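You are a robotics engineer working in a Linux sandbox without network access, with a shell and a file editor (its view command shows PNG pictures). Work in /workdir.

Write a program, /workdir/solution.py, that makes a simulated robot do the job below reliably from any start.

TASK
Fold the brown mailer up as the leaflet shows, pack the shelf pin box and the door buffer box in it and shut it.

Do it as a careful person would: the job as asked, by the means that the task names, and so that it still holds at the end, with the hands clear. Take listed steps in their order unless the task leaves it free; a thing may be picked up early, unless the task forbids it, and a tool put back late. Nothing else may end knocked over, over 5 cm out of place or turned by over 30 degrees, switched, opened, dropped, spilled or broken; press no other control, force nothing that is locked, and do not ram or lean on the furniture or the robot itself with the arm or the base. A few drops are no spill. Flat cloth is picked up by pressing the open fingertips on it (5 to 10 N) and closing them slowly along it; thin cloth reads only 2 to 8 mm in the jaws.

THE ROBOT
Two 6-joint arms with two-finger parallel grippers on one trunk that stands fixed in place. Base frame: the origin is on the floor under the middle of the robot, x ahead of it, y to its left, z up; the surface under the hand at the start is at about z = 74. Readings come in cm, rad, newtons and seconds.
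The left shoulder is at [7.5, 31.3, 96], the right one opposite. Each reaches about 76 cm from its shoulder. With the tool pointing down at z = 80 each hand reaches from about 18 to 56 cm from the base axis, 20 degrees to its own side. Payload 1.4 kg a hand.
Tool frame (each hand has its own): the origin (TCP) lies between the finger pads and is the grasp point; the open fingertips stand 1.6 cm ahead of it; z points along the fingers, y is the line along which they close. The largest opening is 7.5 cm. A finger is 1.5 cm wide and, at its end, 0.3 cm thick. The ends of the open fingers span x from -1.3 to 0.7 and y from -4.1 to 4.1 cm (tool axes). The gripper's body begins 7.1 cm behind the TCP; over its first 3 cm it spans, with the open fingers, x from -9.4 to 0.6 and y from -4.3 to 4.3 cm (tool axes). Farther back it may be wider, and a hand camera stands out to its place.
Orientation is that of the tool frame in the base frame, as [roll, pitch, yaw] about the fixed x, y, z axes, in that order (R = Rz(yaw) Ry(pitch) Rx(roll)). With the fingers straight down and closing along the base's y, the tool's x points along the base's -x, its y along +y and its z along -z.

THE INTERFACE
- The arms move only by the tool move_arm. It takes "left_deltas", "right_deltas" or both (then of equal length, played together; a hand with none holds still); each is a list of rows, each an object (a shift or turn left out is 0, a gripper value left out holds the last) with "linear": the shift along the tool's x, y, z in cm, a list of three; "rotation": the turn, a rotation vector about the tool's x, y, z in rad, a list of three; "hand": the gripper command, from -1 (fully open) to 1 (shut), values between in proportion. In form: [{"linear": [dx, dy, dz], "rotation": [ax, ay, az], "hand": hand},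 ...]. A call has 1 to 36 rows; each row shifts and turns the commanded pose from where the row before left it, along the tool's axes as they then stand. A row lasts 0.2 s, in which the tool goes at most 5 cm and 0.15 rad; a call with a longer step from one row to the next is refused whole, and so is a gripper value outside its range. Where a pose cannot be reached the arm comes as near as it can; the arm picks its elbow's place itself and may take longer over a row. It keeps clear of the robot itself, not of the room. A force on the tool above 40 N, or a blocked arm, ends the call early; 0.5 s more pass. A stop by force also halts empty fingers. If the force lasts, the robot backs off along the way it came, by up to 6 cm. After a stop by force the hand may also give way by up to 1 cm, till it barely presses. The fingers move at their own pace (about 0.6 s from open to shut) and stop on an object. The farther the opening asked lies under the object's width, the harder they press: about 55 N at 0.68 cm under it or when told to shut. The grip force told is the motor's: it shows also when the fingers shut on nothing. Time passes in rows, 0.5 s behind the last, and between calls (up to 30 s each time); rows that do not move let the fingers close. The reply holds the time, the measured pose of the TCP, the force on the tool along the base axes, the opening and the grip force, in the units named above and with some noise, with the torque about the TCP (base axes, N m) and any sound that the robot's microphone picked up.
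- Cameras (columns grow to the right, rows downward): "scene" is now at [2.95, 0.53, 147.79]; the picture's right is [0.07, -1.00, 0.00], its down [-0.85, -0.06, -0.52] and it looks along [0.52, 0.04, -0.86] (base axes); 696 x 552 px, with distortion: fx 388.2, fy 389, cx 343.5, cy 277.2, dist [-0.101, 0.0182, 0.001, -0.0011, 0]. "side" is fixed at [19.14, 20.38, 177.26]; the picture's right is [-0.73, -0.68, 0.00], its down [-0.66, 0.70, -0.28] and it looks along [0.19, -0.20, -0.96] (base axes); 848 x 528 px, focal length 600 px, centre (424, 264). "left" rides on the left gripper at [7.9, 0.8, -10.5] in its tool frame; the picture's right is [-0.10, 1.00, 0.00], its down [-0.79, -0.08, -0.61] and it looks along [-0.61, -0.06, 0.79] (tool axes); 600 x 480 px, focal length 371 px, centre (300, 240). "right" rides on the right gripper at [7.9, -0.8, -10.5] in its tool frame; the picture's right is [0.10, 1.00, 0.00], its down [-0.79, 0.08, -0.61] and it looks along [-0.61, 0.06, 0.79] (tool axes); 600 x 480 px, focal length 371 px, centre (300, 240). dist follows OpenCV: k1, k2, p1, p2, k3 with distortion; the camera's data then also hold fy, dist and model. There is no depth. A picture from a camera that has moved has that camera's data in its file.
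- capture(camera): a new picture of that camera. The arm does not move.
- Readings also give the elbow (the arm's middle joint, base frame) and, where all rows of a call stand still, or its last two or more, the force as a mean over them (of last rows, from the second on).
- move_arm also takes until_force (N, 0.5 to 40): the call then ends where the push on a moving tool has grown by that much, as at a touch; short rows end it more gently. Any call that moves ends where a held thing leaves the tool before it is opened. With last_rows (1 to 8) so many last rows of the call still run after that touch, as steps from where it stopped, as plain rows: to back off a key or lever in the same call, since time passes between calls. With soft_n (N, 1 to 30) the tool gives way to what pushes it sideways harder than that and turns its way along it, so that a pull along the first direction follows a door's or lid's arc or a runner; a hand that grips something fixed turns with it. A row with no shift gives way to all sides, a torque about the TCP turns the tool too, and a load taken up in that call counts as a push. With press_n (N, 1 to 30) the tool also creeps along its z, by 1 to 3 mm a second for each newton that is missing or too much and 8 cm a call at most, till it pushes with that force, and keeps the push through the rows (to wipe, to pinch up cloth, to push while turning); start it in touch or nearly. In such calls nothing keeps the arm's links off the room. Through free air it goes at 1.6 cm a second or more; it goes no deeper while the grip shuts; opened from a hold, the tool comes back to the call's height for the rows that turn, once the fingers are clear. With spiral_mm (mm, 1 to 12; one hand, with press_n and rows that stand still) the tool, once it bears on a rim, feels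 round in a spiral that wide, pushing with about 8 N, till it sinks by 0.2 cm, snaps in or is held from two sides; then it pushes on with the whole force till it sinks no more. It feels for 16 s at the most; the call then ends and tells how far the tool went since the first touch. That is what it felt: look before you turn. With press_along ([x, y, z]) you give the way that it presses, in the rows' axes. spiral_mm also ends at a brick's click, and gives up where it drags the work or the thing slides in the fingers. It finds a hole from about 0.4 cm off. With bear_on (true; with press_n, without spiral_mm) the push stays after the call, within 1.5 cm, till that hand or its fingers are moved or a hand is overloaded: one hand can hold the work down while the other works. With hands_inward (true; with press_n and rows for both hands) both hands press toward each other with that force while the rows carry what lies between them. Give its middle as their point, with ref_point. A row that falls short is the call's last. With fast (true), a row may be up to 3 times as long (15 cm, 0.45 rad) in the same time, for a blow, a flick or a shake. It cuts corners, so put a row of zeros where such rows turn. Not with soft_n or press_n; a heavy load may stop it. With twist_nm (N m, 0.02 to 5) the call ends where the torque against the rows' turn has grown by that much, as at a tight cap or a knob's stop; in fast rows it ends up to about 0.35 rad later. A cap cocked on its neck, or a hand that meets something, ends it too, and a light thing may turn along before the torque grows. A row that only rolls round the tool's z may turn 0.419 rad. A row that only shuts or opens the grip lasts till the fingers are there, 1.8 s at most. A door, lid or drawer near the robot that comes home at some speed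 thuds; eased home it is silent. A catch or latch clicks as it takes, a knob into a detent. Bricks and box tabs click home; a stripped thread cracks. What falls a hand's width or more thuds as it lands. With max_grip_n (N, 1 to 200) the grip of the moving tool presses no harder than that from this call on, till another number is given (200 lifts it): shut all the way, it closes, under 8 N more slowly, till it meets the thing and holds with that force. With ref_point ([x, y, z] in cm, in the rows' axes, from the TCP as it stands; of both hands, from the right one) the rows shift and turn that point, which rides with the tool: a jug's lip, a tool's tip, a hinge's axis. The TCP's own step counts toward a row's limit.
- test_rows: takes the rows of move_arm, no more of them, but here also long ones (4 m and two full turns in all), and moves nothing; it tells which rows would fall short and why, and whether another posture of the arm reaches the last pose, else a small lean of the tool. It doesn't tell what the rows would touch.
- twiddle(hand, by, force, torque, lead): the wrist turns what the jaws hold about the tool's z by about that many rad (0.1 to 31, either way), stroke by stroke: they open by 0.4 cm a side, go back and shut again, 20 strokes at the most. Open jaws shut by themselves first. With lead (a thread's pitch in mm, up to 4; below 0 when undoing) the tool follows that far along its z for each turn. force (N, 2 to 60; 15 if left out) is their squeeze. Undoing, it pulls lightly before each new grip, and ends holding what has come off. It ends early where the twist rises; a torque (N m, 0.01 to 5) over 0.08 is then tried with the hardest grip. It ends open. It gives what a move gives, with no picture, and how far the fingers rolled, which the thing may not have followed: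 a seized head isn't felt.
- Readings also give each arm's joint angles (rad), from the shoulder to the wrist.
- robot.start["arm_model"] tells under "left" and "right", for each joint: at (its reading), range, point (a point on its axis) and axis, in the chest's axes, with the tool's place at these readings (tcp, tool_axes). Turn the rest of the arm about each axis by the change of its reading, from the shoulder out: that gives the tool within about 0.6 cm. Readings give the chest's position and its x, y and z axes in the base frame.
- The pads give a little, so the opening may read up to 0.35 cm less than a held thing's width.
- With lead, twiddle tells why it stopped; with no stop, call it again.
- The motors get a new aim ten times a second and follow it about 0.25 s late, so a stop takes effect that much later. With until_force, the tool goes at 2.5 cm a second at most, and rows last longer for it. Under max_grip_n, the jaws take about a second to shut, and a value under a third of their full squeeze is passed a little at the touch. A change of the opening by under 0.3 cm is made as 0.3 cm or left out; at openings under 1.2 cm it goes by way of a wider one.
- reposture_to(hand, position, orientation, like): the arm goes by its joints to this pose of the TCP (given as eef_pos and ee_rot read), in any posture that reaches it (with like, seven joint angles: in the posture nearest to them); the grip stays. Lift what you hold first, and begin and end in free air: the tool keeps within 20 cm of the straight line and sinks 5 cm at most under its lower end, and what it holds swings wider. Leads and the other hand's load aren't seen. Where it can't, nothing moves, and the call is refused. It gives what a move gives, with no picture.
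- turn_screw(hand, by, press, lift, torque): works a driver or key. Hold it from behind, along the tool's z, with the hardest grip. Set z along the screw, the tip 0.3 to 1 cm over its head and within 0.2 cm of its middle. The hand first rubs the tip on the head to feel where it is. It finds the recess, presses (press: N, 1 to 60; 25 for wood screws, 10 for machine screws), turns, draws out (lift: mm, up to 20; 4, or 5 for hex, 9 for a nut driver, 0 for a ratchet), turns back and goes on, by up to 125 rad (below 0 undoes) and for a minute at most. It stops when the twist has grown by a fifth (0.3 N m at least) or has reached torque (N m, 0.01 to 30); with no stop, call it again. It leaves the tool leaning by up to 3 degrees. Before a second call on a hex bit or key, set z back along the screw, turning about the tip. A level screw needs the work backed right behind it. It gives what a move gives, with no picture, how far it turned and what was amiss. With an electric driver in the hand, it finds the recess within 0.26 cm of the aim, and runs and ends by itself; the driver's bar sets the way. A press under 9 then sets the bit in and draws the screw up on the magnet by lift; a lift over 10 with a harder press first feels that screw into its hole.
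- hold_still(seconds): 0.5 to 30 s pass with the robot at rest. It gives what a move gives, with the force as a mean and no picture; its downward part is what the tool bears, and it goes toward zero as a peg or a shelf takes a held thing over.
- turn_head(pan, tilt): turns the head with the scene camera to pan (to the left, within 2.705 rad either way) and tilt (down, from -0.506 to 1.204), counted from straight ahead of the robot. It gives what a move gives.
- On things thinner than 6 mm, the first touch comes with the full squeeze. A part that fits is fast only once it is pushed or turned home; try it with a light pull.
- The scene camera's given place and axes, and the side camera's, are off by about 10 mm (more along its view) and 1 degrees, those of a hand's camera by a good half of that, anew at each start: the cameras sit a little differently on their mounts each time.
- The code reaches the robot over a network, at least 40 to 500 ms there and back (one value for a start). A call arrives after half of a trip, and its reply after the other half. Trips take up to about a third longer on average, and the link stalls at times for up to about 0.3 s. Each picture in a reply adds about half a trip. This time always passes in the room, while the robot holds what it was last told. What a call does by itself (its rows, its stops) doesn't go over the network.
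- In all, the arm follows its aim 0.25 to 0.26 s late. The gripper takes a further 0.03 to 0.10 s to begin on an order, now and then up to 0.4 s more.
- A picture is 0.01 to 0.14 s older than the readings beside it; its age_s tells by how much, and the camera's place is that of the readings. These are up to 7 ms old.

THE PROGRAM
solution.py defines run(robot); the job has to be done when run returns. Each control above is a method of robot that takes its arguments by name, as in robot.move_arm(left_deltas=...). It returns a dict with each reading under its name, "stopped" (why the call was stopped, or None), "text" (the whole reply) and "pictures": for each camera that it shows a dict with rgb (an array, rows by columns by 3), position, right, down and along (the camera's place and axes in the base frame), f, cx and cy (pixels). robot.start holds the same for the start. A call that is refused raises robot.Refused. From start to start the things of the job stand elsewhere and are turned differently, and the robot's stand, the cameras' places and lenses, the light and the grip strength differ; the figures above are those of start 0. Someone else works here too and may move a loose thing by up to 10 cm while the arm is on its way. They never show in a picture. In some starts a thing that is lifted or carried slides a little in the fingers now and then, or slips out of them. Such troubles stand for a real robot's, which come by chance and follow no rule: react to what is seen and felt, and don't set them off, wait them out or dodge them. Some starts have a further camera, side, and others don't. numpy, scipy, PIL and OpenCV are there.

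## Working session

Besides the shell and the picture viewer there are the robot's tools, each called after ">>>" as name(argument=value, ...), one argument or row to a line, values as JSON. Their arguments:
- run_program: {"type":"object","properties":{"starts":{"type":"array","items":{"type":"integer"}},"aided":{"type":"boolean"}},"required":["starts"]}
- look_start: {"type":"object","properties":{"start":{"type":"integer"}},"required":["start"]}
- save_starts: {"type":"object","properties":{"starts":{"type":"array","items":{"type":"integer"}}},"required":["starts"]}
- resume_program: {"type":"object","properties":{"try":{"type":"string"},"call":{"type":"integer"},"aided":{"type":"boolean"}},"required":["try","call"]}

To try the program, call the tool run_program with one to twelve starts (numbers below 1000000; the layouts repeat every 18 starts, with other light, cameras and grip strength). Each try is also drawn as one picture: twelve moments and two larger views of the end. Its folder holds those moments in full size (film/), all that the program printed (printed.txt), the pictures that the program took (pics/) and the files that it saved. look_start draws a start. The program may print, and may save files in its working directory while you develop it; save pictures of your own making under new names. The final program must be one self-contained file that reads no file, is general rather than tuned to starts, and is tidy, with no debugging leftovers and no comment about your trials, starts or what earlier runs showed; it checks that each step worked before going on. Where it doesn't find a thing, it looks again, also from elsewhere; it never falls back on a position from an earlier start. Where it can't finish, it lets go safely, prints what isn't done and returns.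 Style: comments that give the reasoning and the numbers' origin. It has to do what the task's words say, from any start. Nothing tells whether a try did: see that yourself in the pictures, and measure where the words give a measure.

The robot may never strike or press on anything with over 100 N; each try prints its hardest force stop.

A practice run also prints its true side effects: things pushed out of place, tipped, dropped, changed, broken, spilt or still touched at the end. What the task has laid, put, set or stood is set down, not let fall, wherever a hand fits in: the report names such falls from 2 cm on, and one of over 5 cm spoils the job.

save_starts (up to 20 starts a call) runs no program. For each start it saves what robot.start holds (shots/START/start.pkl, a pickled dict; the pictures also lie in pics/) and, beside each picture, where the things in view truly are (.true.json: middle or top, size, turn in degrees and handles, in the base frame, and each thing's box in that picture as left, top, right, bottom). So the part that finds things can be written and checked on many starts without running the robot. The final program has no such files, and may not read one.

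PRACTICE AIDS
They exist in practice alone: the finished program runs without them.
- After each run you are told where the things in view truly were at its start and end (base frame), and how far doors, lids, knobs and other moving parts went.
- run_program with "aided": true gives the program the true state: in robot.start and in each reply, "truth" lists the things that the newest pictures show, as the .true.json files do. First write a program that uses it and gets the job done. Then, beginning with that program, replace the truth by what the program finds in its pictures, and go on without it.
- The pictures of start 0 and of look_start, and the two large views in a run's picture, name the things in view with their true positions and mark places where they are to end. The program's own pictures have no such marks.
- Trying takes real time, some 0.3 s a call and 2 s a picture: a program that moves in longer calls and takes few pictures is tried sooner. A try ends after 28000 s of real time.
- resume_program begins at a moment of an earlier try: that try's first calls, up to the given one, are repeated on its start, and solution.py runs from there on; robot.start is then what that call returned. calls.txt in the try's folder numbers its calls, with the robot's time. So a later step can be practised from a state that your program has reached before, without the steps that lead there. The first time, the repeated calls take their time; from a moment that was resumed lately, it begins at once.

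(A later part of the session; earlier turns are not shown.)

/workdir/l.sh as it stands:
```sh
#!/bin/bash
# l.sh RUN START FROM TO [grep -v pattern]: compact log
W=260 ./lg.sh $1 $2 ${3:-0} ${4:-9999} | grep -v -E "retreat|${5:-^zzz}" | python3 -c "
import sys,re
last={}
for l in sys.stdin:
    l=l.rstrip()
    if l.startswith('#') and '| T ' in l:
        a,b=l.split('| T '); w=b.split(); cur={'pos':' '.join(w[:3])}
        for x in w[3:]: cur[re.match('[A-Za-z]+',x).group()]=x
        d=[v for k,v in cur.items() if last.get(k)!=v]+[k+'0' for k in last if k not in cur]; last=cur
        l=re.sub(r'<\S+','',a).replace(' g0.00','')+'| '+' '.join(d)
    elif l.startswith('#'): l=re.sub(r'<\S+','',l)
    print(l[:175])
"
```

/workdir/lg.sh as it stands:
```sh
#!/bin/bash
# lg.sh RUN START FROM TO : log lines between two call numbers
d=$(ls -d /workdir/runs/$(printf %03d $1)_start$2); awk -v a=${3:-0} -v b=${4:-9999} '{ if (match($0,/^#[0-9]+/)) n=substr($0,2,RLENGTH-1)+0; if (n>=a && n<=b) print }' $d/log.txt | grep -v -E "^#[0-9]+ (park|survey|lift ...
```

```bash
cd /workdir && grep -H "^END" runs/080_*/log.txt | cut -c6-230; cat src/c6_lid.py; cat side.sh; ./side.sh 80 301 "lid's left wing" 60 | cut -c1-200
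```

```text
080_start189/log.txt:END [] #385 t1015 T 42.3 0.6 -83 f89 b91 l91 t88 E90,90,90,90 L90,91,89 R90,94,86 W100,99 s[42.2, 4.6, 75.2]-174 d[43.4, -3.1, 75.2]-173
080_start190/log.txt:END [] #429 t1182 T 41.2 1.0 -86 f89 b91 l91 t89 E90,90,90,90 L90,92,87 R90,90,90 W100,100 s[41.2, 5.0, 75.2]-177 d[41.9, -3.3, 75.2]-176
080_start210/log.txt:END [] #384 t1002 T 44.3 -0.1 -87 f89 b91 l91 t89 E90,90,90,90 L90,90,89 R90,89,90 W98,99 s[44.3, 3.7, 75.2]-178 d[44.9, -4.4, 75.2]-177
080_start214/log.txt:END [] #384 t991 T 40.2 -0.2 -87 f90 b91 l91 t88 E90,90,90,90 L90,92,88 R90,90,89 W99,99 s[40.4, 3.7, 75.2]-177 d[40.6, -4.5, 75.2]-177
080_start219/log.txt:END [] #400 t1070 T 42.0 0.3 -90 f89 b91 l91 t89 E90,90,90,90 L90,94,85 R90,89,91 W99,100 s[42.4, 4.2, 75.2]179 d[42.5, -4.0, 75.2]180
080_start301/log.txt:END ["fold in the lid's right wing", "fold in the lid's tuck", 'shut the lid'] #354 t894 T 41.1 1.3 -94 f90 b90 l-7 E90,90,90,90 L90,92,87 R90,91,88 W99,15 s[41.9, 5.2, 75.2]-4 d[41.2, -2.5, 75.2]176
080_start302/log.txt:END [] #401 t1033 T 43.7 -0.5 -85 f89 b91 l91 t88 E90,90,90,90 L90,90,89 R90,92,88 W99,99 s[43.7, 3.6, 75.2]-177 d[44.6, -4.8, 75.2]4
080_start303/log.txt:END [] #393 t1031 T 42.5 1.1 -82 f89 b91 l91 t88 E90,90,90,90 L90,92,88 R90,90,89 W100,99 s[42.4, 5.0, 75.2]-173 d[43.4, -3.3, 75.2]7
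080_start304/log.txt:END [] #384 t989 T 40.6 -0.3 -83 f90 b91 l91 t88 E90,90,90,90 L90,90,89 R90,90,90 W99,99 s[40.7, 3.6, 75.2]-174 d[41.5, -4.7, 75.2]-173
080_start305/log.txt:END [] #402 t1038 T 42.6 -0.1 -87 f89 b91 l91 t88 E90,90,90,90 L90,94,86 R90,90,89 W99,99 s[42.7, 3.6, 75.2]2 d[43.0, -4.3, 75.2]3
080_start306/log.txt:END [] #391 t1068 T 42.8 -2.0 -89 f90 b91 l91 t88 E90,90,90,90 L90,91,89 R90,90,90 W100,100 s[43.3, 2.0, 75.2]-180 d[43.2, -6.4, 75.2]1
080_start307/log.txt:END [] #392 t1036 T 40.8 0.1 -84 f90 b91 l91 t88 E90,90,90,90 L90,94,86 R90,90,90 W99,100 s[40.7, 3.7, 75.2]-175 d[41.8, -4.4, 75.2]-174


# ---------------------------------------------------------------- the lid

def crease_wing(job, hand):
    """Twists a wing up, then squeezes it flat on the lid, so that it stays at about a right angle."""
    rig, s, wing = job.rig, SIGN[hand], f"{hand} wing"

    def fingers(lid):
        slant = np.interp(lid, [-45, -10, 20], [12, 27, 38])
        return -s * cos(slant), -sin(slant), 0

    def at(lid, angle, gap=0):
        return job.pose((s * 13.3, 21.3, CARD / 2), fingers(lid), -ALONG_Y, gap, panel=wing, lid=lid, **{wing: angle})

    def astride(x, front, rear):
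        return job.pose((s * (WING_X + x), 21.0, (front + rear) / 2), fingers(0), -ALONG_Y, front - rear, panel="lid", lid=0)

    put_mailer(job, box_x(job), 1.8, [{}, {"lid": 0, wing: 55}], lid=8)
    hold_by_front(job, OTHER[hand])
    lid, angle = job.shape["lid"], job.shape.get(wing, 0)
    job.pinch(hand, at(lid, angle, 5.5).but(rot=at(lid, max(angle, 30)).rot), 25, 5)
    # A lid that still leans back has to be bent past upright, to stand upright afterward.
    farthest = 24 if lid < -15 else 10
    rig.move(hand, *[at(*a) for a in (((lid + farthest) / 2, 30), (farthest, 35), (10, 60), (0, 90), (-8, 118), (0, 88), (0, 62))], step=1)
    job.let_go(hand, 3.5)
    job.shape.update({"lid": 0, wing: 58})
    # The front finger meets the wing well out from its crease; nearer in, it would drag the lid forward and slide off.
    rig.move(hand, astride(8, 3.2, -3.6))
    rig.move(hand, astride(4, 3.2, -3.6), astride(-0.7, 3.4, -3.0), step=0.7)
    rig.move(hand, astride(-1.5, 3.0, -0.2), astride(-3, 2.2, -0.2), step=0.5)
    if rig.shut(hand, astride(-3, 0.4, 0.4), 30) < 1.4 * CARD:
        raise Trouble(f"the {wing} is not folded flat between the fingers")
    rig.wait(1)
    rig.move(hand, astride(-3, 2.4, -0.6), astride(0, 3, -1), astride(7, 3, -1), max_grip_n=FULL_GRIP)
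    job.shape[wing] = 98
    job.let_go(OTHER[hand])


def crease_tuck(job):
    """Bends the tuck only as far as it must go to get in, as its spring is what keeps the lid shut."""
    rig = job.rig

    def at(lid, tuck, gap=0):
        return job.pose((6, 29.3, CARD / 2), (-sin(25), -cos(25), 0), ALONG_X, gap, panel="tuck", lid=lid, tuck=tuck)

    put_mailer(job, box_x(job), 2.2, [{"tuck": tuck} for tuck in (0, 30, 55)], lid=8)
    hold_by_front(job, "left")
    lid, tuck = job.shape["lid"], job.shape["tuck"]
    job.pinch("right", at(lid, tuck, 6).but(rot=at(max(lid, 15 - tuck), tuck).rot), 30, 5)
    rig.move("right", *[at(*a) for a in ((12, tuck), (5, max(tuck, 30)), (-25, 75), (-50, 115), (-20, 85), (8, 56))], step=1)
    job.still_holds("right")
    job.let_go("left")
    # The lid is left upright, ready to be pressed down.
    rig.move("right", at(25, 45), at(5, 56), step=1)
    job.let_go("right", 3.5, 5)
    job.shape.update(lid=2, tuck=55)


def lower_lid(job):
    """Bears down on the corner between lid and tuck. Pushed from behind, the light box would slide."""
    rig, half = job.rig, 1.7

    def at(lid):
        rot, shift = job.frame("lid", lid=lid)
        corner = rot @ vec(0, TUCK_Y, 0) + shift
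        # One finger rests on the tuck at first, the other on the lid later on.
        forward = np.interp(lid, [0, 50], [18, 0])
        slope = min(64 + lid - 90 - forward, 90 - lid + forward)
        return job.pose(corner - half * np.tan(np.radians(slope)) * UP, leaning("right", 20, forward), ALONG_X, 2 * half)

    first = max(job.shape["lid"], 5)
    rig.travel(right=at(first).shifted(4 * UP))
    rig.move("right", at(first), step=0.6)
    rig.move("right", *[at(lid) for lid in (10, 20, 30, 40, 50, 60, 70, 78, 85) if lid > first], step=0.5)
    rig.wait(20)
    rig.move("right", *[at(lid) for lid in (78, 70, 60, 50)], at(50).shifted(4 * UP), step=0.7)
    job.shape["lid"] = 52


def tuck_in(job):
    """One hand backs the box, and one fingertip of the other steers the tuck inside the front wall.

    The tip has to push toward the lid's hinge, and holds by friction only once the lid is down to 65
    degrees. From there it lets the lid rise again while it bends the tuck, whose edge would else meet the wall."""
    rig, depth, forward, gap = job.rig, 3.3, 18, 6

    def at(lid, tuck, loaded=True):
        rot, shift = job.frame("tuck", lid=lid, tuck=tuck)
        tip = rot @ vec(0.6, TUCK_Y + depth, 0) + shift
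        # A crease that has been bent before is elastic, with 0.5 N cm a degree, and rubs with 5 N cm.
        moments = vec(0.5 * (lid - 52), min(5 + 0.5 * (tuck - 55), YIELD["tuck"])) * loaded
        levers = np.array([tip - vec(0, HALF_Y, WALL), depth * rot[:, 1]])
        push = np.linalg.solve(levers[:, :0:-1] * [-1, 1], moments)
        across = vec(0, cos(forward), sin(forward))
        return job.pose(tip + across * gap / 2, leaning("right", 28, forward), ALONG_X, gap, (0, *push))

    stop = job.pose((0, HALF_Y + 0.55, 4.5), leaning("left", 51, -8), -ALONG_X)
    rig.travel(right=at(45, 55, False).shifted(3 * UP))
    rig.move("right", *[at(lid, 55, False) for lid in (45, 55, 64)], step=0.6)
    rig.travel(left=job.shifted(stop, -2, 1.2, 6))
    rig.move("left", job.shifted(stop, 0, 1.2, 0), stop, step=1.2)
    way = [at(*a) for a in ((64, 62), (63, 72), (57, 85), (52, 100), (52, 116), (61, 117), (69, 109))]
    rig.move_together({"right": way, "left": [stop.but(push=-pose.push * [1, 1, 0]) for pose in way]}, step=0.3)
    free = job.shifted(at(69, 102, False), 0, -1.2, 0.3)
    rig.move_together({"right": [free], "left": [job.shifted(stop, 0, 0.7, 0)]}, step=0.5)
    job.lift_off(*HANDS)
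    job.shape.update(lid=73, tuck=102)


def inspect_lid(job):
    job.look()
    likely = (job.shape["lid"], job.shape["tuck"]), (0, 55), (25, 55), (52, 55), (72, 102), (90, 90)
    job.inspect("right", 17, 20, [{"lid": lid, "tuck": tuck} for lid, tuck in likely])
    return job.shape["lid"]


def shut_lid(job):
    """A lid whose tuck is outside springs back to about 52 degrees; with the tuck inside it stays where it was put."""
    if job.shape["lid"] < 40:
        put_mailer(job, box_x(job), 2.2, lid=8)
        lower_lid(job)
    if inspect_lid(job) < 40:
        raise Trouble("the lid stands up again")
    if job.shape["lid"] < 64:
        tuck_in(job)
        if inspect_lid(job) < 64:
            raise Trouble("the tuck didn't get inside the front wall")
    tip = job.pose((0, -4.5, WALL + 2 * CARD), leaning("right", 20), ALONG_X)
    job.rig.travel(right=tip.shifted(8 * UP))
    job.rig.move("right", tip, tip.but(push=-11 * UP), step=0.4)
    # On a shut lid the tip ends 0.1 to 0.6 cm under its goal.
    proud = job.rig.pose("right").tip[2] - tip.tip[2]
    job.lift_off("right")
    if proud > 0.6:
        raise Trouble("something under the lid keeps it up")
    job.shape.update(lid=90, tuck=90)
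    job.rig.wait(5)
    if inspect_lid(job) < 83:
        raise Trouble("the lid doesn't stay down")
    job.park()
#!/bin/bash
# side.sh RUN START STEPTEXT [n-th occurrence] : log of one step
a=$(./lg.sh $1 $2 | grep -E "^(STEP|END)" | grep -A1 "$3" | grep -o "#[0-9]*" | tr -d '#' | sed -n "${4:-1},$(( ${4:-1}+1 ))p"); ./l.sh $1 $2 $a
#1 wait 0.5 | 24.9 1.6 -78
STEP find the blank #1 t1 T 24.9 1.6 -78 s[59.4, 39.4, 74.9]70 d[47.2, -44.2, 74.9]169
  LOOK 25.4 1.4 -78 | T 24.9 1.6 -78
#27 wait 0.5 | 
STEP move the two small boxes out of the way #27 t50 T 24.9 1.6 -78 s[59.4, 39.4, 74.9]70 d[47.2, -44.2, 74.9]169
  ITEM shelf ([60.1, 38.9, 75.9], 68, True) | s[59.4, 39.4, 74.9]70 d[47.2, -44.2, 74.9]169
  ITEM door  ([47.5, -44.6, 75.8], 165, True) | s[59.4, 39.4, 74.9]70 d[47.2, -44.2, 74.9]169
  ITEM shelf ([60.0, 38.9, 75.9], 69, True) | s[59.4, 39.4, 74.9]70 d[47.2, -44.2, 74.9]169
#31 hover l -30.9,37.3,11.1 e-0.0,-0.3,0.1 F-1,-7,-1 g0.00 | s[59.4, 39.4, 74.9]70 d[47.2, -44.2, 74.9]169
  ITEM shelf ([59.9, 39.2, 75.9], 69, True) | s[59.4, 39.4, 74.9]70 d[47.2, -44.2, 74.9]169
#33 drag_item l -30.1,41.2,3.2 e-0.0,-0.2,0.1 F-0,-7,1 g0.00 | s[59.4, 39.4, 74.9]70 d[47.2, -44.2, 74.9]169
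#34 drag_item l -30.2,41.4,2.1 e-0.1,0.1,0.2 F0,-5,13 g0.00 | s[59.4, 39.4, 74.9]70 d[47.2, -44.2, 74.9]169
#36 slide l -36.2,18.2,2.0 e0.2,-1.1,-0.1 F-1,5,3 g0.00 | s[35.6, 40.4, 74.9]67 d[47.2, -44.2, 74.9]169
#37 slide l -36.6,18.2,2.0 e-0.1,-1.1,-0.1 F-2,2,7 g0.00 | s[35.5, 40.7, 74.9]66 d[47.2, -44.2, 74.9]169
  ITEM shelf ([36.4, 40.2, 75.9], 66, False) | s[35.8, 40.7, 74.9]66 d[47.2, -44.2, 74.9]169
  ITEM door  ([47.5, -44.6, 75.8], 169, True) | s[35.8, 40.7, 74.9]66 d[47.2, -44.2, 74.9]169
#42 wait 0.5 | 
STEP fold up the back wall #42 t75 T 24.9 1.6 -78 s[35.8, 40.7, 74.9]66 d[47.2, -44.2, 74.9]169
  LOOK 25.4 1.4 -78 | T 24.9 1.6 -78
#44 press l -12.6,20.2,9.5 e-0.1,0.2,0.2 F-1,-6,1 r 21.1,4.2,9.4 e0.1,0.2,0.1 F-0,-1,1 | 
#45 press l -12.5,20.3,1.7 e0.0,0.3,0.2 F0,-1,1 r 21.1,4.0,1.6 e0.1,-0.0,0.1 F1,-0,1 | 
#46 press l -12.6,20.1,0.3 e-0.1,0.1,0.0 F-1,-3,11 r 21.1,4.1,0.2 e0.1,0.1,-0.1 F-1,-2,10 | 
#47 slide l -7.2,22.4,0.4 e-0.5,-0.3,0.1 F-9,-5,13 r 23.0,0.4,0.2 e0.1,0.2,-0.0 F-2,5,11 | 25.6 0.5 -88
#48 slide l -6.8,22.8,0.4 e-0.2,0.2,0.1 F1,4,15 r 23.0,0.5,0.2 e0.1,0.2,-0.0 F2,-2,11 | 25.7 0.5 -88
  LOOK 26.2 0.3 -88 | T 25.7 0.5 -88
#52 press l -5.0,-2.1,9.4 e-0.0,0.1,0.1 F-3,-2,0 | 
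#53 press l -5.0,-2.0,1.7 e0.0,0.2,0.2 F1,-1,3 | 
#54 press l -5.1,-2.2,0.5 e-0.1,0.0,0.2 F-1,-1,28 | 
#55 press r 12.3,19.9,9.2 e-0.1,-0.1,0.0 F-1,4,-0 g7.46 | 
#56 press r 12.3,19.9,1.5 e-0.1,-0.1,0.2 F1,-2,2 g7.46 | 
#57 press r 12.3,19.9,0.3 e-0.0,-0.1,0.1 F-1,-2,14 g7.42 | 
#58 curl_wing r 12.4,19.6,-0.1 e0.1,-0.4,-0.4 F-5,0,27 g7.42 | 
#59 curl_wing r 11.7,19.7,0.3 e-0.2,-0.3,-0.2 F-0,-0,23 g6.40 | W-0,3
#60 curl_wing r 11.6,19.8,0.9 e-0.2,-0.2,-0.1 F0,-0,23 g6.30 | W-0,14
#61 curl_wing r 11.9,19.8,2.0 e0.5,-0.2,-0.1 F-1,3,16 g4.93 | W-0,32
#62 curl_wing r 11.6,20.1,5.9 e0.2,0.1,-0.2 F-3,4,-2 g7.49 | W-0,10
#63 scoop_wing r 15.6,20.6,5.2 e0.0,0.1,-0.0 F-1,-5,2 g5.15 | 
#64 scoop_wing r 15.2,20.6,2.3 e0.1,0.1,-0.0 F1,-0,5 g5.12 | 
#65 scoop_wing r 10.8,20.4,3.9 e-0.0,-0.1,0.1 F1,-3,-1 g5.18 | b2 W-0,30
#66 shut r 12.2,20.6,1.7 e-0.0,0.1,-0.1 F-1,-2,-0 g2.24 | W-0,22 b0
#67 wait 0.5 | W-0,28
#68 wait 0.5 | W-0,35
#70 fold_back_wall r 12.4,13.5,11.8 e0.1,-0.3,-0.3 F-0,-5,-2 g0.26 | 25.7 0.4 -89 b52 W-0,36
#71 fold_back_wall r 12.6,12.5,11.3 e0.0,-0.9,-0.6 F-0,3,-3 g0.22 | 25.6 0.4 -89 b84 l-53 W0,29
#72 fold_back_wall r 13.0,3.6,10.7 e0.2,-0.4,-0.3 F6,6,11 g0.22 | b142 l-78 E-0,-14,0,-14 W0,12
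#73 wait 20 | b144 l-80 E-0,-23,0,-23
#74 fold_back_wall r 12.5,10.0,12.9 e0.2,-0.8,-0.3 F3,1,4 g0.22 | b88 l-41 E-0,-10,0,-10 W0,34
#75 fold_back_wall l -4.9,-2.0,0.6 e0.1,0.2,0.3 F3,1,17 | 
#76 fold_back_wall r 12.8,24.4,12.8 e0.1,-0.3,-0.4 F-2,-5,-2 g0.22 l -4.1,12.2,0.6 e0.5,0.4,0.3 F-2,-2,11 | 39.1 1.1 -90 b80 l-34
#78 press l -6.1,-8.7,9.3 e-0.1,0.1,-0.0 F3,3,-0 | 39.3 1.1 -90
#79 press l -5.8,-8.7,1.7 e0.2,0.1,0.2 F-1,-0,2 | 
#80 press l -6.2,-8.9,0.2 e-0.2,-0.1,-0.1 F-1,-1,27 | 
#81 crease_front_wall r 11.6,-3.0,20.7 e-0.2,-0.2,-0.5 F-5,5,-2 g0.22 | 37.8 1.0 -91 f39 b88 l-38 L3,-0,-0 R3,-0,0 W0,30 tilt39
#82 wait 5 | 
#83 crease_front_wall r 11.9,10.0,13.2 e0.1,-0.3,0.0 F2,-8,0 g0.22 | 39.3 1.0 -91 f2 b79 l-37 W0,34 tilt2 L0 R0
#84 crease_front_wall r 15.8,8.1,14.7 e0.1,0.2,-0.5 F-0,5,-1 g4.00 | f4 b78 l-40 W0,19 tilt4
  LOOK 39.7 0.7 -91 f12 b74 l-42 E0,-10,0,-10 W0,18 | T 39.4 1.0 -91 f11 b75 l-42 E0,-10,0,-10 W0,19
#88 wait 0.5 | 39.4 1.0 -91 f11 b75 l-42 E0,-10,0,-10 tilt0
STEP fold up the front wall #88 t221 T 39.4 1.0 -91 f11 b75 l-42 E0,-10,0,-10 W0,19 s[35.8, 40.7, 74.9]66 d[47.2, -44.2, 74.9]169
  LOOK 39.7 0.7 -91 f12 b74 l-42 E0,-10,0,-10 W0,18 | T 39.4 1.0 -91 f11 b75 l-42 E0,-10,0,-10 W0,19
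#90 press l -3.7,2.2,9.3 e-0.2,-0.0,-0.0 F-1,-3,0 | 
#91 press l -3.5,2.4,1.7 e-0.0,0.2,0.2 F-0,-0,2 | 
#92 press l -3.4,1.7,0.2 e0.1,-0.5,-0.1 F-2,-1,28 | 
#93 sweep_front_wall r 3.8,-14.9,9.3 e-0.2,0.0,0.1 F-2,1,0 | 
#94 sweep_front_wall r 3.9,-14.6,0.2 e-0.1,-0.9,0.0 F2,-6,4 | 
#95 sweep r 3.8,-10.8,4.6 e-0.2,-1.4,0.1 F-3,-7,2 l -3.3,1.9,0.3 e0.2,-0.3,-0.0 F-4,2,30 | 39.4 0.9 -91 f53 b74
#96 sweep r 3.9,-14.1,0.2 e-0.1,-0.5,0.0 F2,-3,7 l -3.4,1.9,0.3 e0.1,-0.3,0.0 F-1,-3,28 | f24
#98 sweep r 3.8,-2.6,3.5 e-0.2,0.7,0.3 F2,-8,14 l -3.3,2.0,0.2 e0.2,-0.2,-0.1 F-4,7,32 | 39.4 0.9 -90 f144 E-18,-10,-18,-10
#99 wait 30 | f146 E-28,-10,-28,-10
#100 sweep r 3.7,-9.9,4.1 e-0.3,0.1,-0.1 F3,-2,1 l -3.4,1.8,0.2 e0.1,-0.4,-0.1 F-3,-0,30 | f87 E-13,-10,-13,-10
#102 sweep_front_wall r 10.8,-9.7,13.0 e-0.2,0.3,-0.2 F-2,3,0 | 
#104 inspect l -44.9,-18.4,24.9 e0.1,0.0,-0.1 F-0,-1,-1 g7.49 | 
#105 inspect r 10.8,0.0,14.9 e-0.2,0.0,-0.1 F4,-5,-0 g7.49 | 
  INSPECT front 87.1(87.3)
#107 wait 0.5 | 
STEP fold in the right ears #107 t298 T 39.4 0.9 -90 f87 b74 l-42 E-13,-10,-13,-10 W0,19 s[35.8, 40.7, 74.9]66 d[47.2, -44.2, 74.9]169
  LOOK 39.9 0.6 -91 f87 b75 l-43 E-10,-10,-10,-10 W0,18 | T 39.4 0.9 -90 f87 b74 l-42 E-13,-10,-13,-10 W0,19
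#110 press l -3.0,-2.3,9.3 e-0.0,0.2,-0.0 F1,2,1 | 
#111 press l -3.0,-2.4,1.6 e0.0,0.1,0.1 F-1,-3,2 | 
#112 press l -2.9,-2.6,0.4 e0.1,-0.1,0.1 F-2,1,26 | 
#113 sweep_ear r 19.5,7.7,10.3 e-0.2,-0.2,-0.1 F-1,-6,1 | 
< truncated lines 238-268 >
... 10 | 
#147 sweep_ear l -12.7,-3.8,2.6 e0.3,-0.1,-0.2 F0,3,-2 | E95,93,91,95
#148 sweep_ear l -15.9,-3.6,8.4 e0.0,0.1,-0.4 F-0,3,-3 | 
  LOOK 39.9 0.6 -91 f76 b60 l-44 E90,90,90,90 W0,18 | T 39.4 0.9 -90 f76 b58 l-42 E95,93,91,95 W0,19
#152 inspect r 46.4,-17.2,24.8 e-0.4,0.3,-0.2 F3,3,1 g7.49 | 
#153 inspect l -11.0,0.1,14.9 e-0.0,0.1,-0.1 F-3,-4,-1 g7.49 | 
  INSPECT front 73.7(76.2) left back ear 89.8(92.8) left front ear 90.2(95.1)
#155 wait 0.5 | 
STEP set the front wall upright #155 t450 T 39.4 0.9 -90 f76 b58 l-42 E95,93,91,95 W0,19 s[35.8, 40.7, 74.9]66 d[47.2, -44.2, 74.9]169
  LOOK 39.9 0.6 -91 f74 b60 l-44 E90,90,90,90 W0,18 | T 39.4 0.9 -90 f76 b58 l-42 E95,93,91,95 W0,19
#158 hold_by_front r 10.7,-9.2,21.0 e-0.1,0.0,-0.2 F-1,2,1 g4.00 | 
#159 pinch r 10.6,-9.2,9.1 e-0.2,0.1,-0.0 F-0,-0,3 g4.00 | 
#160 pinch r 6.2,-7.7,3.7 e-0.3,0.0,-0.1 F2,-2,2 g4.00 | 
#161 shut r 6.1,-7.6,3.8 e-0.4,0.1,-0.0 F1,-2,1 g0.26 | 39.5 0.9 -90 f74
#162 hold_by_front r 6.0,-7.5,3.9 e-0.5,0.3,0.1 F-0,-1,14 g0.26 | 39.4 0.9 -90
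#163 right_front_wall r 5.8,-5.6,4.0 e-0.7,1.1,-0.0 F-2,4,5 g0.26 | 40.6 1.2 -90 f85 b59
#164 let_go r 6.1,-6.4,3.9 e-0.4,0.4,-0.1 F1,1,-3 g3.94 | 40.2 1.0 -91 f86
#165 let_go r 11.1,-6.8,10.1 e-0.3,0.2,-0.2 F-0,-1,-2 g3.94 | 
#166 inspect l -45.2,-18.4,24.7 e0.0,-0.1,-0.3 F-3,3,1 g7.49 | 
#167 inspect r 10.5,0.2,14.9 e-0.5,0.2,-0.1 F5,-5,-1 g7.46 | 
  INSPECT front 86.6(86.0)
#169 wait 0.5 | 
STEP fold the right side over and click it home #169 t478 T 40.2 1.0 -91 f86 b59 l-42 E95,93,91,95 W0,19 s[35.8, 40.7, 74.9]66 d[47.2, -44.2, 74.9]169
  LOOK 40.7 0.8 -91 f87 b60 l-44 E90,90,90,90 W0,18 | T 40.2 1.0 -91 f86 b59 l-42 E95,93,91,95 W0,19
#172 pinch l -10.4,1.7,13.2 e0.1,-0.2,-0.0 F-4,-5,-1 g4.51 | 
#173 pinch l -10.5,4.8,4.8 e0.0,-0.1,-0.0 F-1,-4,1 g4.51 | 
#174 shut l -10.4,4.9,4.7 e0.1,-0.1,-0.2 F2,3,2 g0.22 | E95,90,91,95
#175 hold_by_ear l -10.3,3.0,3.2 e0.4,0.1,-0.1 F-0,1,8 g0.22 | b89 E95,87,91,95
#176 raise_side l -10.9,2.9,3.2 e0.3,0.1,-0.2 F1,1,0 g0.22 | 40.2 1.0 -90 E95,86,91,95 L6,0,0 tilt6
#177 raise_side r 26.0,0.6,7.6 e-0.2,0.1,-0.1 F0,1,2 | 
#178 raise_side r 22.4,0.6,0.6 e-0.3,0.1,-0.1 F1,-1,1 | 
#179 raise_side l -10.4,3.0,3.2 e0.3,0.1,-0.2 F-2,-1,10 g0.22 r 21.3,0.5,2.3 e-0.7,0.0,0.1 F4,2,-2 | 40.2 1.1 -91 E95,87,91,95 R15,9,8 L0 tilt0
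#180 raise_side r 13.6,0.6,10.7 e-0.7,0.1,0.1 F4,-4,-1 g5.47 | b90 R86,7,6
#181 curl_side r 9.0,0.4,3.5 e-0.5,-0.1,0.3 F-0,-2,5 g2.94 | 39.7 1.5 -93 E95,90,92,94 R90,99,48
#182 snap_tabs r 9.4,0.3,3.4 e-0.6,-0.2,-0.2 F-0,4,-1 g1.54 | 39.7 1.6 -94 E95,91,90,91 R89,82,86
#183 snap_tabs r 10.6,0.4,3.5 e0.2,-0.1,-0.1 F4,-2,1 g0.86 | 39.7 0.7 -93 b88 E95,88,90,90 R90,73,108
#184 snap_tabs r 10.4,0.6,3.5 e-0.0,0.1,-0.1 F1,-2,0 g2.56 | R90,70,109
#185 snap_tabs r 10.2,0.6,2.8 e-0.2,0.1,-0.2 F-2,3,-1 g2.56 | 
#186 snap_tabs r 10.6,0.4,2.7 e0.2,-0.1,-0.3 F-3,3,0 g1.06 | 39.7 0.8 -93
#187 snap_tabs r 10.3,0.7,2.9 e-0.1,0.2,-0.1 F0,3,-0 g0.93 | 39.9 0.9 -93 E95,89,90,90 R90,78,103
#188 snap_tabs r 10.3,0.7,2.8 e-0.1,0.2,-0.2 F-0,4,-0 g0.96 | E95,88,90,90 R90,78,102
   TEXT 189 heard: click, click
#189 snap_tabs r 10.4,0.7,2.0 e0.0,0.2,-0.2 F1,-0,19 g0.99 | 39.8 1.0 -93 R90,80,101
#190 snap_tabs r 10.2,0.6,3.2 e-0.2,0.1,-0.4 F-2,3,-2 g2.59 | 39.9 0.9 -92 R90,79,100
#191 let_go r 10.2,0.6,3.3 e-0.2,0.1,-0.3 F-3,3,-1 g3.01 | 
#192 let_go r 10.1,-1.5,11.0 e-0.3,0.1,-0.4 F0,2,-1 g3.01 | 
#193 let_go l -10.2,3.0,3.2 e0.5,0.1,-0.1 F-0,-1,-2 g3.01 | 39.9 1.0 -93 b89 E95,89,90,90
#194 let_go l -10.6,-0.7,6.5 e0.2,0.2,-0.1 F2,3,-3 g3.01 | f88
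#196 wait 0.5 | 
STEP fold the left side over and click it home #196 t551 T 39.9 1.0 -93 f88 b89 l-42 E95,89,90,90 R90,79,100 W0,19 s[35.8, 40.7, 74.9]66 d[47.2, -44.2, 74.9]169
  LOOK 40.5 0.6 -93 f90 b90 l-45 E90,86,90,90 R90,80,100 W0,18 | T 39.9 1.0 -93 f88 b89 l-42 E95,89,90,90 R90,79,100 W0,19
#199 pinch r 10.2,-1.9,12.3 e-0.2,-0.1,-0.0 F1,-1,0 g3.97 | 
#200 pinch r 10.1,0.5,3.6 e-0.3,0.0,0.0 F0,-0,2 g3.97 | 
#201 shut r 10.2,0.5,3.5 e-0.2,0.0,-0.1 F-0,-1,2 g0.90 | 40.0 1.2 -93 R90,80,101
#202 wait 0.5 | 
#203 hold_by_side r 10.0,0.7,3.6 e-0.4,0.2,-0.0 F2,-4,14 g0.90 | 
#204 raise_side r 10.6,0.6,3.6 e-0.3,0.1,-0.1 F-1,-0,6 g0.90 | 40.0 1.1 -93 tilt8
#205 raise_side l -26.2,0.4,7.6 e0.0,-0.1,-0.1 F1,-3,1 | 40.1 1.1 -93
#206 raise_side l -22.7,0.5,0.5 e0.0,0.0,-0.3 F-2,4,-2 | 
#207 raise_side r 10.0,0.5,3.5 e-0.4,0.0,-0.1 F2,-2,14 g0.90 l -21.5,0.5,2.2 e0.4,0.0,0.0 F-3,3,-3 | 40.1 1.2 -93 L13,9,9 tilt0
#208 raise_side l -13.8,0.5,10.5 e0.5,-0.0,-0.1 F-3,-5,-1 g5.54 | L87,7,6 R90,80,100
#209 curl_side l -9.5,0.4,3.4 e-0.1,-0.1,0.2 F-1,2,4 g2.78 | 40.1 1.1 -93 E93,93,90,90 L90,99,52 R90,81,99
#210 snap_tabs l -10.0,0.6,3.6 e-0.0,0.1,-0.0 F-1,3,1 g1.57 | E91,91,90,90 L89,80,88
#211 snap_tabs l -10.7,0.4,3.6 e-0.3,-0.1,-0.0 F-5,-4,1 g0.86 | 40.0 1.5 -93 E90,90,90,90 L90,76,104
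#212 snap_tabs l -10.7,0.4,3.6 e-0.3,-0.1,-0.0 F-1,-3,-1 g2.56 | L90,77,103
#213 snap_tabs l -10.4,0.5,2.8 e0.0,0.0,-0.2 F2,3,-1 g2.56 | L90,77,102
#214 snap_tabs l -10.9,0.3,2.8 e-0.5,-0.2,-0.2 F1,-1,0 g0.99 | 40.0 1.5 -92 L90,80,100
   TEXT 215 heard: click, click
#215 snap_tabs l -10.7,0.5,2.9 e-0.3,0.0,-0.1 F-1,4,3 g0.96 | 40.1 1.4 -93 f89 L90,82,99 R90,82,99
#216 snap_tabs l -10.7,0.5,2.9 e-0.3,0.0,-0.1 F-2,4,2 g0.96 | 
#217 snap_tabs l -10.8,0.1,2.4 e-0.4,-0.4,0.2 F-4,1,28 g0.96 | 40.0 1.4 -92 L90,82,98
#218 snap_tabs l -10.3,0.5,3.2 e0.1,-0.0,-0.4 F-1,0,-1 g2.62 | 40.0 1.4 -93
#219 let_go l -10.3,0.5,3.2 e0.1,0.0,-0.4 F0,1,-1 g3.04 | 
#220 let_go l -10.2,-1.3,10.9 e0.2,0.3,-0.4 F-0,0,-4 g3.04 | 
#221 let_go r 10.0,0.6,3.5 e-0.4,0.1,-0.1 F1,-1,-0 g3.01 | R90,81,98
#222 let_go r 10.1,-0.7,8.2 e-0.3,0.1,-0.3 F0,2,-3 g3.01 | 
#224 wait 0.5 | 
STEP seat the tabs #224 t624 T 40.0 1.4 -93 f89 b89 l-42 E90,90,90,90 L90,82,98 R90,81,98 W0,19 s[35.8, 40.7, 74.9]66 d[47.2, -44.2, 74.9]169
  LOOK 40.6 1.1 -93 f90 b90 l-45 E90,90,90,90 L90,80,100 R90,80,100 W0,18 | T 40.0 1.4 -93 f89 b89 l-42 E90,90,90,90 L90,82,98 R90,81,98 W0,19
#227 press l -10.1,-1.1,15.6 e0.1,-0.1,-0.0 F-1,-1,-0 | 
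#228 press l -10.0,-0.9,7.8 e0.2,0.1,-0.0 F-0,-1,2 | 
#229 press l -10.2,-1.0,6.5 e-0.0,-0.0,-0.1 F2,-0,27 | L90,92,87
#232 press r 10.0,-1.1,15.6 e-0.2,-0.1,-0.0 F3,-3,1 | 
#233 press r 9.9,-1.0,7.9 e-0.3,-0.0,0.1 F-0,-0,1 | 
#234 press r 10.1,-1.1,6.5 e-0.1,-0.1,-0.1 F-1,-1,26 | R90,92,89
#237 wait 0.5 | R90,91,88
STEP pack the shelf pin box #237 t655 T 40.0 1.4 -93 f89 b89 l-42 E90,90,90,90 L90,92,87 R90,91,88 W0,19 s[35.8, 40.7, 74.9]66 d[47.2, -44.2, 74.9]169
  LOOK 40.5 1.1 -93 f90 b90 l-44 E90,90,90,90 L90,90,90 R90,90,90 W0,18 | T 40.0 1.4 -93 f89 b89 l-42 E90,90,90,90 L90,92,87 R90,91,88 W0,19
  ITEM shelf ([36.3, 40.0, 76.2], 66, True) | s[35.8, 40.7, 74.9]66 d[47.2, -44.2, 74.9]169
  ITEM shelf ([36.4, 40.3, 75.9], 66, False) | s[35.8, 40.7, 74.9]66 d[47.2, -44.2, 74.9]169
#241 hover l -36.8,-6.6,10.4 e0.2,0.1,0.1 F-0,1,1 g7.49 | s[35.8, 40.7, 74.9]66 d[47.2, -44.2, 74.9]169
  ITEM shelf ([36.2, 40.5, 75.9], 66, True) | s[35.8, 40.7, 74.9]66 d[47.2, -44.2, 74.9]169
#243 pack l -39.0,-6.2,3.0 e0.1,0.0,-0.0 F0,-0,2 g7.49 | s[35.8, 40.7, 74.9]66 d[47.2, -44.2, 74.9]169
#244 pack l -39.2,-6.0,0.7 e-0.1,0.2,0.1 F0,0,2 g7.49 | s[35.8, 40.7, 74.9]66 d[47.2, -44.2, 74.9]169
#245 shut l -39.1,-6.0,0.7 e-0.0,0.2,0.1 F0,-0,0 g4.42 | s[35.8, 40.7, 75.0]66 d[47.2, -44.2, 74.9]169
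#246 wait 0.5 | 
#247 pack l -39.0,-6.2,3.5 e0.1,0.0,-0.1 F-0,0,-4 g4.42 | s[35.7, 40.7, 77.8]66 d[47.2, -44.2, 74.9]169
#248 pack l -20.1,0.5,4.8 e-0.1,0.2,-0.0 F-1,-4,0 g4.42 | s[41.5, 21.4, 79.2]-2 d[47.2, -44.2, 74.9]169
#249 pack l -3.8,0.5,8.8 e0.2,0.2,0.0 F-3,-4,0 g4.42 | s[40.7, 5.3, 82.9]-3 d[47.2, -44.2, 74.9]169
#250 pack l -3.8,0.5,1.9 e0.2,0.2,0.0 F0,-0,1 g4.42 | s[40.7, 5.4, 76.1]-2 d[47.2, -44.2, 74.9]169
#251 pack l -3.8,0.5,1.1 e0.2,0.2,0.4 F0,-1,5 g4.42 | s[40.7, 5.4, 75.3]-2 d[47.2, -44.2, 74.9]169
#252 let_go l -3.8,0.5,0.9 e0.2,0.2,0.2 F0,0,2 g5.70 | s[40.7, 5.4, 75.2]-2 d[47.2, -44.2, 74.9]169
#253 let_go l -3.9,-1.9,11.1 e0.1,0.1,-0.4 F1,3,-2 g5.70 | s[40.7, 5.4, 75.2]-2 d[47.2, -44.2, 74.9]169
  LOOK 40.5 1.1 -93 f90 b90 l-44 E90,90,90,90 L90,90,90 R90,90,90 W0,18 | T 40.0 1.4 -93 f89 b89 l-42 E90,90,90,90 L90,92,87 R90,91,88 W0,19
  ITEM shelf ([41.2, 5.4, 76.2], 180, True) | s[40.7, 5.4, 75.2]-2 d[47.2, -44.2, 74.9]169
#256 wait 0.5 | 
STEP pack the door buffer box #256 t687 T 40.0 1.4 -93 f89 b89 l-42 E90,90,90,90 L90,92,87 R90,91,88 W0,19 s[40.7, 5.4, 75.2]-2 d[47.2, -44.2, 74.9]169
  LOOK 40.5 1.1 -93 f90 b90 l-44 E90,90,90,90 L90,90,90 R90,90,90 W0,18 | T 40.0 1.4 -93 f89 b89 l-42 E90,90,90,90 L90,92,87 R90,91,88 W0,19
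  ITEM door  ([47.3, -44.5, 76.1], 169, True) | s[40.7, 5.4, 75.2]-2 d[47.2, -44.2, 74.9]169
  ITEM door  ([47.5, -44.6, 75.8], 169, True) | s[40.7, 5.4, 75.2]-2 d[47.2, -44.2, 74.9]169
#260 hover r 44.9,7.0,10.4 e-0.2,-0.0,0.0 F-2,-5,0 g7.49 | s[40.7, 5.4, 75.2]-2 d[47.2, -44.2, 74.9]169
  ITEM door  ([47.1, -44.9, 75.8], 169, True) | s[40.7, 5.4, 75.2]-2 d[47.2, -44.2, 74.9]169
#262 pack r 45.5,8.9,3.2 e-0.1,0.1,0.2 F-0,-0,2 g7.49 | s[40.7, 5.4, 75.2]-2 d[47.2, -44.2, 74.9]169
#263 pack r 45.4,8.8,0.6 e-0.2,0.1,0.0 F-0,-1,2 g7.49 | s[40.7, 5.4, 75.2]-2 d[47.2, -44.2, 74.9]169
#264 shut r 45.4,8.8,0.4 e-0.3,0.0,-0.2 F-0,1,1 g4.93 | s[40.7, 5.4, 75.2]-2 d[47.2, -44.1, 74.9]169
#265 wait 0.5 | 
#266 pack r 45.4,8.8,3.0 e-0.3,0.0,-0.5 F-0,1,-2 g4.93 | s[40.7, 5.4, 75.2]-2 d[47.1, -44.1, 77.5]169
#267 pack r 19.7,0.3,4.6 e-0.3,-0.0,-0.2 F-1,1,-1 g4.93 | s[40.7, 5.4, 75.2]-2 d[39.5, -18.3, 79.1]177
#268 pack r 3.7,0.3,8.7 e-0.3,-0.0,-0.1 F4,-4,-1 g4.93 | s[40.7, 5.4, 75.2]-2 d[40.2, -2.4, 83.0]178
#269 pack r 3.6,0.3,1.9 e-0.4,-0.0,0.0 F-0,-1,1 g4.93 | s[40.7, 5.4, 75.2]-2 d[40.2, -2.4, 76.2]177
#270 pack r 3.5,0.3,0.9 e-0.5,0.0,0.1 F1,-0,4 g4.93 | s[40.7, 5.4, 75.2]-2 d[40.2, -2.4, 75.2]177
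#271 let_go r 3.7,0.4,0.8 e-0.3,0.1,0.0 F-1,-1,2 g6.21 | s[40.7, 5.4, 75.2]-2 d[40.2, -2.4, 75.2]177
#272 let_go r 3.8,-2.0,11.0 e-0.2,0.0,-0.5 F0,0,-2 g6.21 | s[40.7, 5.4, 75.2]-2 d[40.2, -2.4, 75.2]177
  LOOK 40.5 1.1 -93 f90 b90 l-44 E90,90,90,90 L90,90,90 R90,90,90 W0,18 | T 40.0 1.4 -93 f89 b89 l-42 E90,90,90,90 L90,92,87 R90,91,88 W0,19
  ITEM door  ([40.6, -2.5, 76.1], 178, True) | s[40.7, 5.4, 75.2]-2 d[40.2, -2.4, 75.2]177
#275 wait 0.5 | 
STEP fold in the lid's left wing #275 t716 T 40.0 1.4 -93 f89 b89 l-42 E90,90,90,90 L90,92,87 R90,91,88 W0,19 s[40.7, 5.4, 75.2]-2 d[40.2, -2.4, 75.2]177
  LOOK 40.5 1.1 -93 f90 b90 l-44 E90,90,90,90 L90,90,90 R90,90,90 W0,18 | T 40.0 1.4 -93 f89 b89 l-42 E90,90,90,90 L90,92,87 R90,91,88 W0,19
#277 hold_by_front r 10.7,-6.5,21.3 e-0.2,0.1,-0.2 F-0,1,1 g4.00 | 
#278 pinch r 10.6,-6.5,9.3 e-0.2,0.2,-0.2 F-0,-0,2 g4.00 | 
#279 pinch r 6.3,-6.7,3.9 e-0.2,-0.1,-0.1 F2,-2,2 g4.00 | 
#280 shut r 6.3,-6.6,3.8 e-0.2,0.0,-0.2 F2,-3,3 g0.26 | 40.1 1.4 -93 f90
#281 hold_by_front r 6.2,-6.5,3.9 e-0.3,0.2,-0.1 F1,-2,16 g0.26 | 
#282 pinch l -17.5,11.4,14.8 e0.0,-0.1,-0.1 F2,-7,0 g5.50 | 
#283 pinch l -13.2,12.6,12.7 e0.1,0.1,0.3 F-1,0,2 g5.50 | 
#284 shut l -12.6,12.2,13.4 e0.7,-0.3,0.9 F1,-5,0 g0.26 | 40.2 1.4 -93 l-48 W28,19
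#287 crease_wing l -11.4,3.4,14.2 e-0.0,-0.1,-0.6 F1,-0,-3 g0.26 | 40.5 1.2 -95 l4 W63,19
#288 let_go l -11.4,3.4,14.2 e-0.0,-0.0,-0.6 F1,-2,-2 g3.55 | l2 W60,19
#289 let_go l -14.7,-2.2,18.8 e-0.1,0.5,-0.1 F1,3,0 g3.55 | b90
#290 crease_wing l -17.6,7.4,14.6 e0.0,0.4,0.1 F-0,2,1 g6.85 | 
#291 crease_wing l -9.2,6.9,14.2 e-0.3,0.3,-0.3 F-2,6,-1 g6.56 | l-2 W98,19
#292 crease_wing l -7.4,6.5,14.0 e-0.7,0.7,-0.5 F-3,4,1 g2.18 | 40.6 1.2 -95 l2 W142,19
#293 shut l -7.3,7.1,14.1 e-0.6,0.7,-0.4 F-4,-4,1 g0.58 | 40.5 1.2 -94 W172,19
#294 wait 0.5 | l0
#295 wait 1 | 
#296 crease_wing l -16.7,6.1,14.4 e-0.0,0.3,-0.1 F2,-5,0 g3.97 | W99,19
#297 let_go r 6.0,-6.5,4.0 e-0.5,0.2,-0.0 F2,-1,-1 g2.94 | 40.5 1.3 -94
#298 let_go r 11.3,-6.5,9.9 e-0.2,0.1,-0.4 F-1,2,-2 g2.94 | 
#299 wait 0.5 | 
STEP fold in the lid's right wing #299 t779 T 40.5 1.3 -94 f90 b90 E90,90,90,90 L90,92,87 R90,91,88 W99,19 s[41.3, 5.2, 75.2]-4 d[40.6, -2.5, 75.2]176
  LOOK 41.0 1.0 -95 f90 b90 l-7 E90,90,90,90 L90,90,90 R90,90,90 W98,55 | T 40.5 1.3 -94 f90 b90 E90,90,90,90 L90,92,87 R90,91,88 W99,19
#302 hold_by_front l -11.0,-6.3,21.3 e-0.2,0.3,-0.2 F0,-4,-2 g3.97 | l-2
#303 pinch l -10.9,-6.3,9.6 e-0.1,0.3,0.1 F-0,-1,2 g3.97 | 
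#304 pinch l -6.5,-6.2,4.1 e0.0,0.4,0.1 F-1,0,2 g3.97 | 
#305 shut l -6.5,-6.4,4.1 e0.0,0.3,0.1 F-1,-3,1 g0.26 | 40.7 1.3 -95
#306 hold_by_front l -6.5,-6.3,4.1 e0.0,0.4,0.1 F-0,-2,19 g0.26 | 
#307 pinch r 14.0,1.5,17.6 e-0.3,0.1,-0.3 F-1,2,1 g5.47 | 40.7 1.2 -95
#308 pinch r 11.6,4.7,14.8 e-0.2,-0.0,-0.3 F1,-2,2 g5.47 | 40.7 1.3 -95 l-8 W99,14
#309 shut r 11.5,4.7,14.8 e-0.2,0.0,-0.3 F-0,0,-0 | W99,15
Trouble while trying to fold in the lid's right wing: there is no card between the right hand's fingers
#318 wait 0.5 | 40.7 1.2 -94 l-7
STEP fold in the lid's right wing #318 t820 T 40.7 1.2 -94 f90 b90 l-7 E90,90,90,90 L90,92,87 R90,91,88 W99,15 s[41.5, 5.2, 75.2]-4 d[40.8, -2.5, 75.2]176
  LOOK 41.2 0.9 -94 f90 b90 l-11 E90,90,90,90 L90,90,90 R90,90,90 W98,55 | T 40.7 1.2 -94 f90 b90 l-7 E90,90,90,90 L90,92,87 R90,91,88 W99,15
#320 hold_by_front l -10.9,-6.2,21.5 e-0.1,0.4,0.0 F0,-4,-2 g3.97 | 
#321 pinch l -10.9,-6.3,9.5 e-0.1,0.4,0.0 F-0,1,3 g3.97 | 
#322 pinch l -6.4,-6.3,4.0 e0.1,0.4,0.0 F-1,2,2 g3.97 | 
#323 shut l -6.5,-6.3,4.0 e0.0,0.4,0.0 F-1,-3,0 g0.26 | 41.0 1.2 -95
#324 hold_by_front l -6.5,-6.1,4.1 e0.0,0.5,0.1 F1,0,17 g0.26 | 41.0 1.2 -94
#325 pinch r 14.1,2.2,17.7 e-0.2,0.1,-0.4 F-1,0,1 g5.47 | 
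#326 pinch r 11.4,5.1,14.9 e-0.3,-0.2,-0.3 F1,-3,1 g5.47 | l-10 W99,13
#327 shut r 11.4,5.4,15.1 e-0.4,0.1,-0.1 F0,0,1 | l-8 W99,15
Trouble while trying to fold in the lid's right wing: there is no card between the right hand's fingers
#336 wait 0.5 | 40.9 1.3 -94
STEP fold in the lid's right wing #336 t857 T 40.9 1.3 -94 f90 b90 l-8 E90,90,90,90 L90,92,87 R90,91,88 W99,15 s[41.7, 5.2, 75.2]-4 d[41.0, -2.5, 75.2]176
  LOOK 41.4 0.9 -94 f90 b90 l-11 E90,90,90,90 L90,90,90 R90,90,90 W98,55 | T 40.9 1.3 -94 f90 b90 l-8 E90,90,90,90 L90,92,87 R90,91,88 W99,15
#338 hold_by_front l -10.9,-6.4,21.3 e-0.1,0.2,-0.2 F1,1,1 g4.00 | 
#339 pinch l -10.8,-6.2,9.6 e-0.0,0.5,0.1 F0,-1,2 g4.00 | 
#340 pinch l -6.4,-6.2,4.0 e0.1,0.4,0.0 F-0,-2,1 g4.00 | 
#341 shut l -6.4,-6.3,3.9 e0.1,0.4,-0.1 F1,1,-0 g0.26 | 41.2 1.2 -95 l-7
#342 hold_by_front l -6.5,-6.2,3.9 e0.0,0.5,-0.1 F-1,2,15 g0.26 | 41.2 1.2 -94
#343 pinch r 14.2,2.1,17.6 e-0.1,0.0,-0.5 F-1,2,1 g5.47 | 
#344 pinch r 11.5,5.0,14.8 e-0.3,-0.2,-0.5 F1,-4,0 g5.47 | l-9 W99,14
#345 shut r 11.4,5.2,14.9 e-0.3,-0.0,-0.3 F1,-1,1 | l-8 W99,15
Trouble while trying to fold in the lid's right wing: there is no card between the right hand's fingers
#354 wait 0.5 | 41.1 1.3 -94 l-7
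END ["fold in the lid's right wing", "fold in the lid's tuck", 'shut the lid'] #354 t894 T 41.1 1.3 -94 f90 b90 l-7 E90,90,90,90 L90,92,87 R90,91,88 W99,15 s[41.9, 5.2, 75.2]-
```

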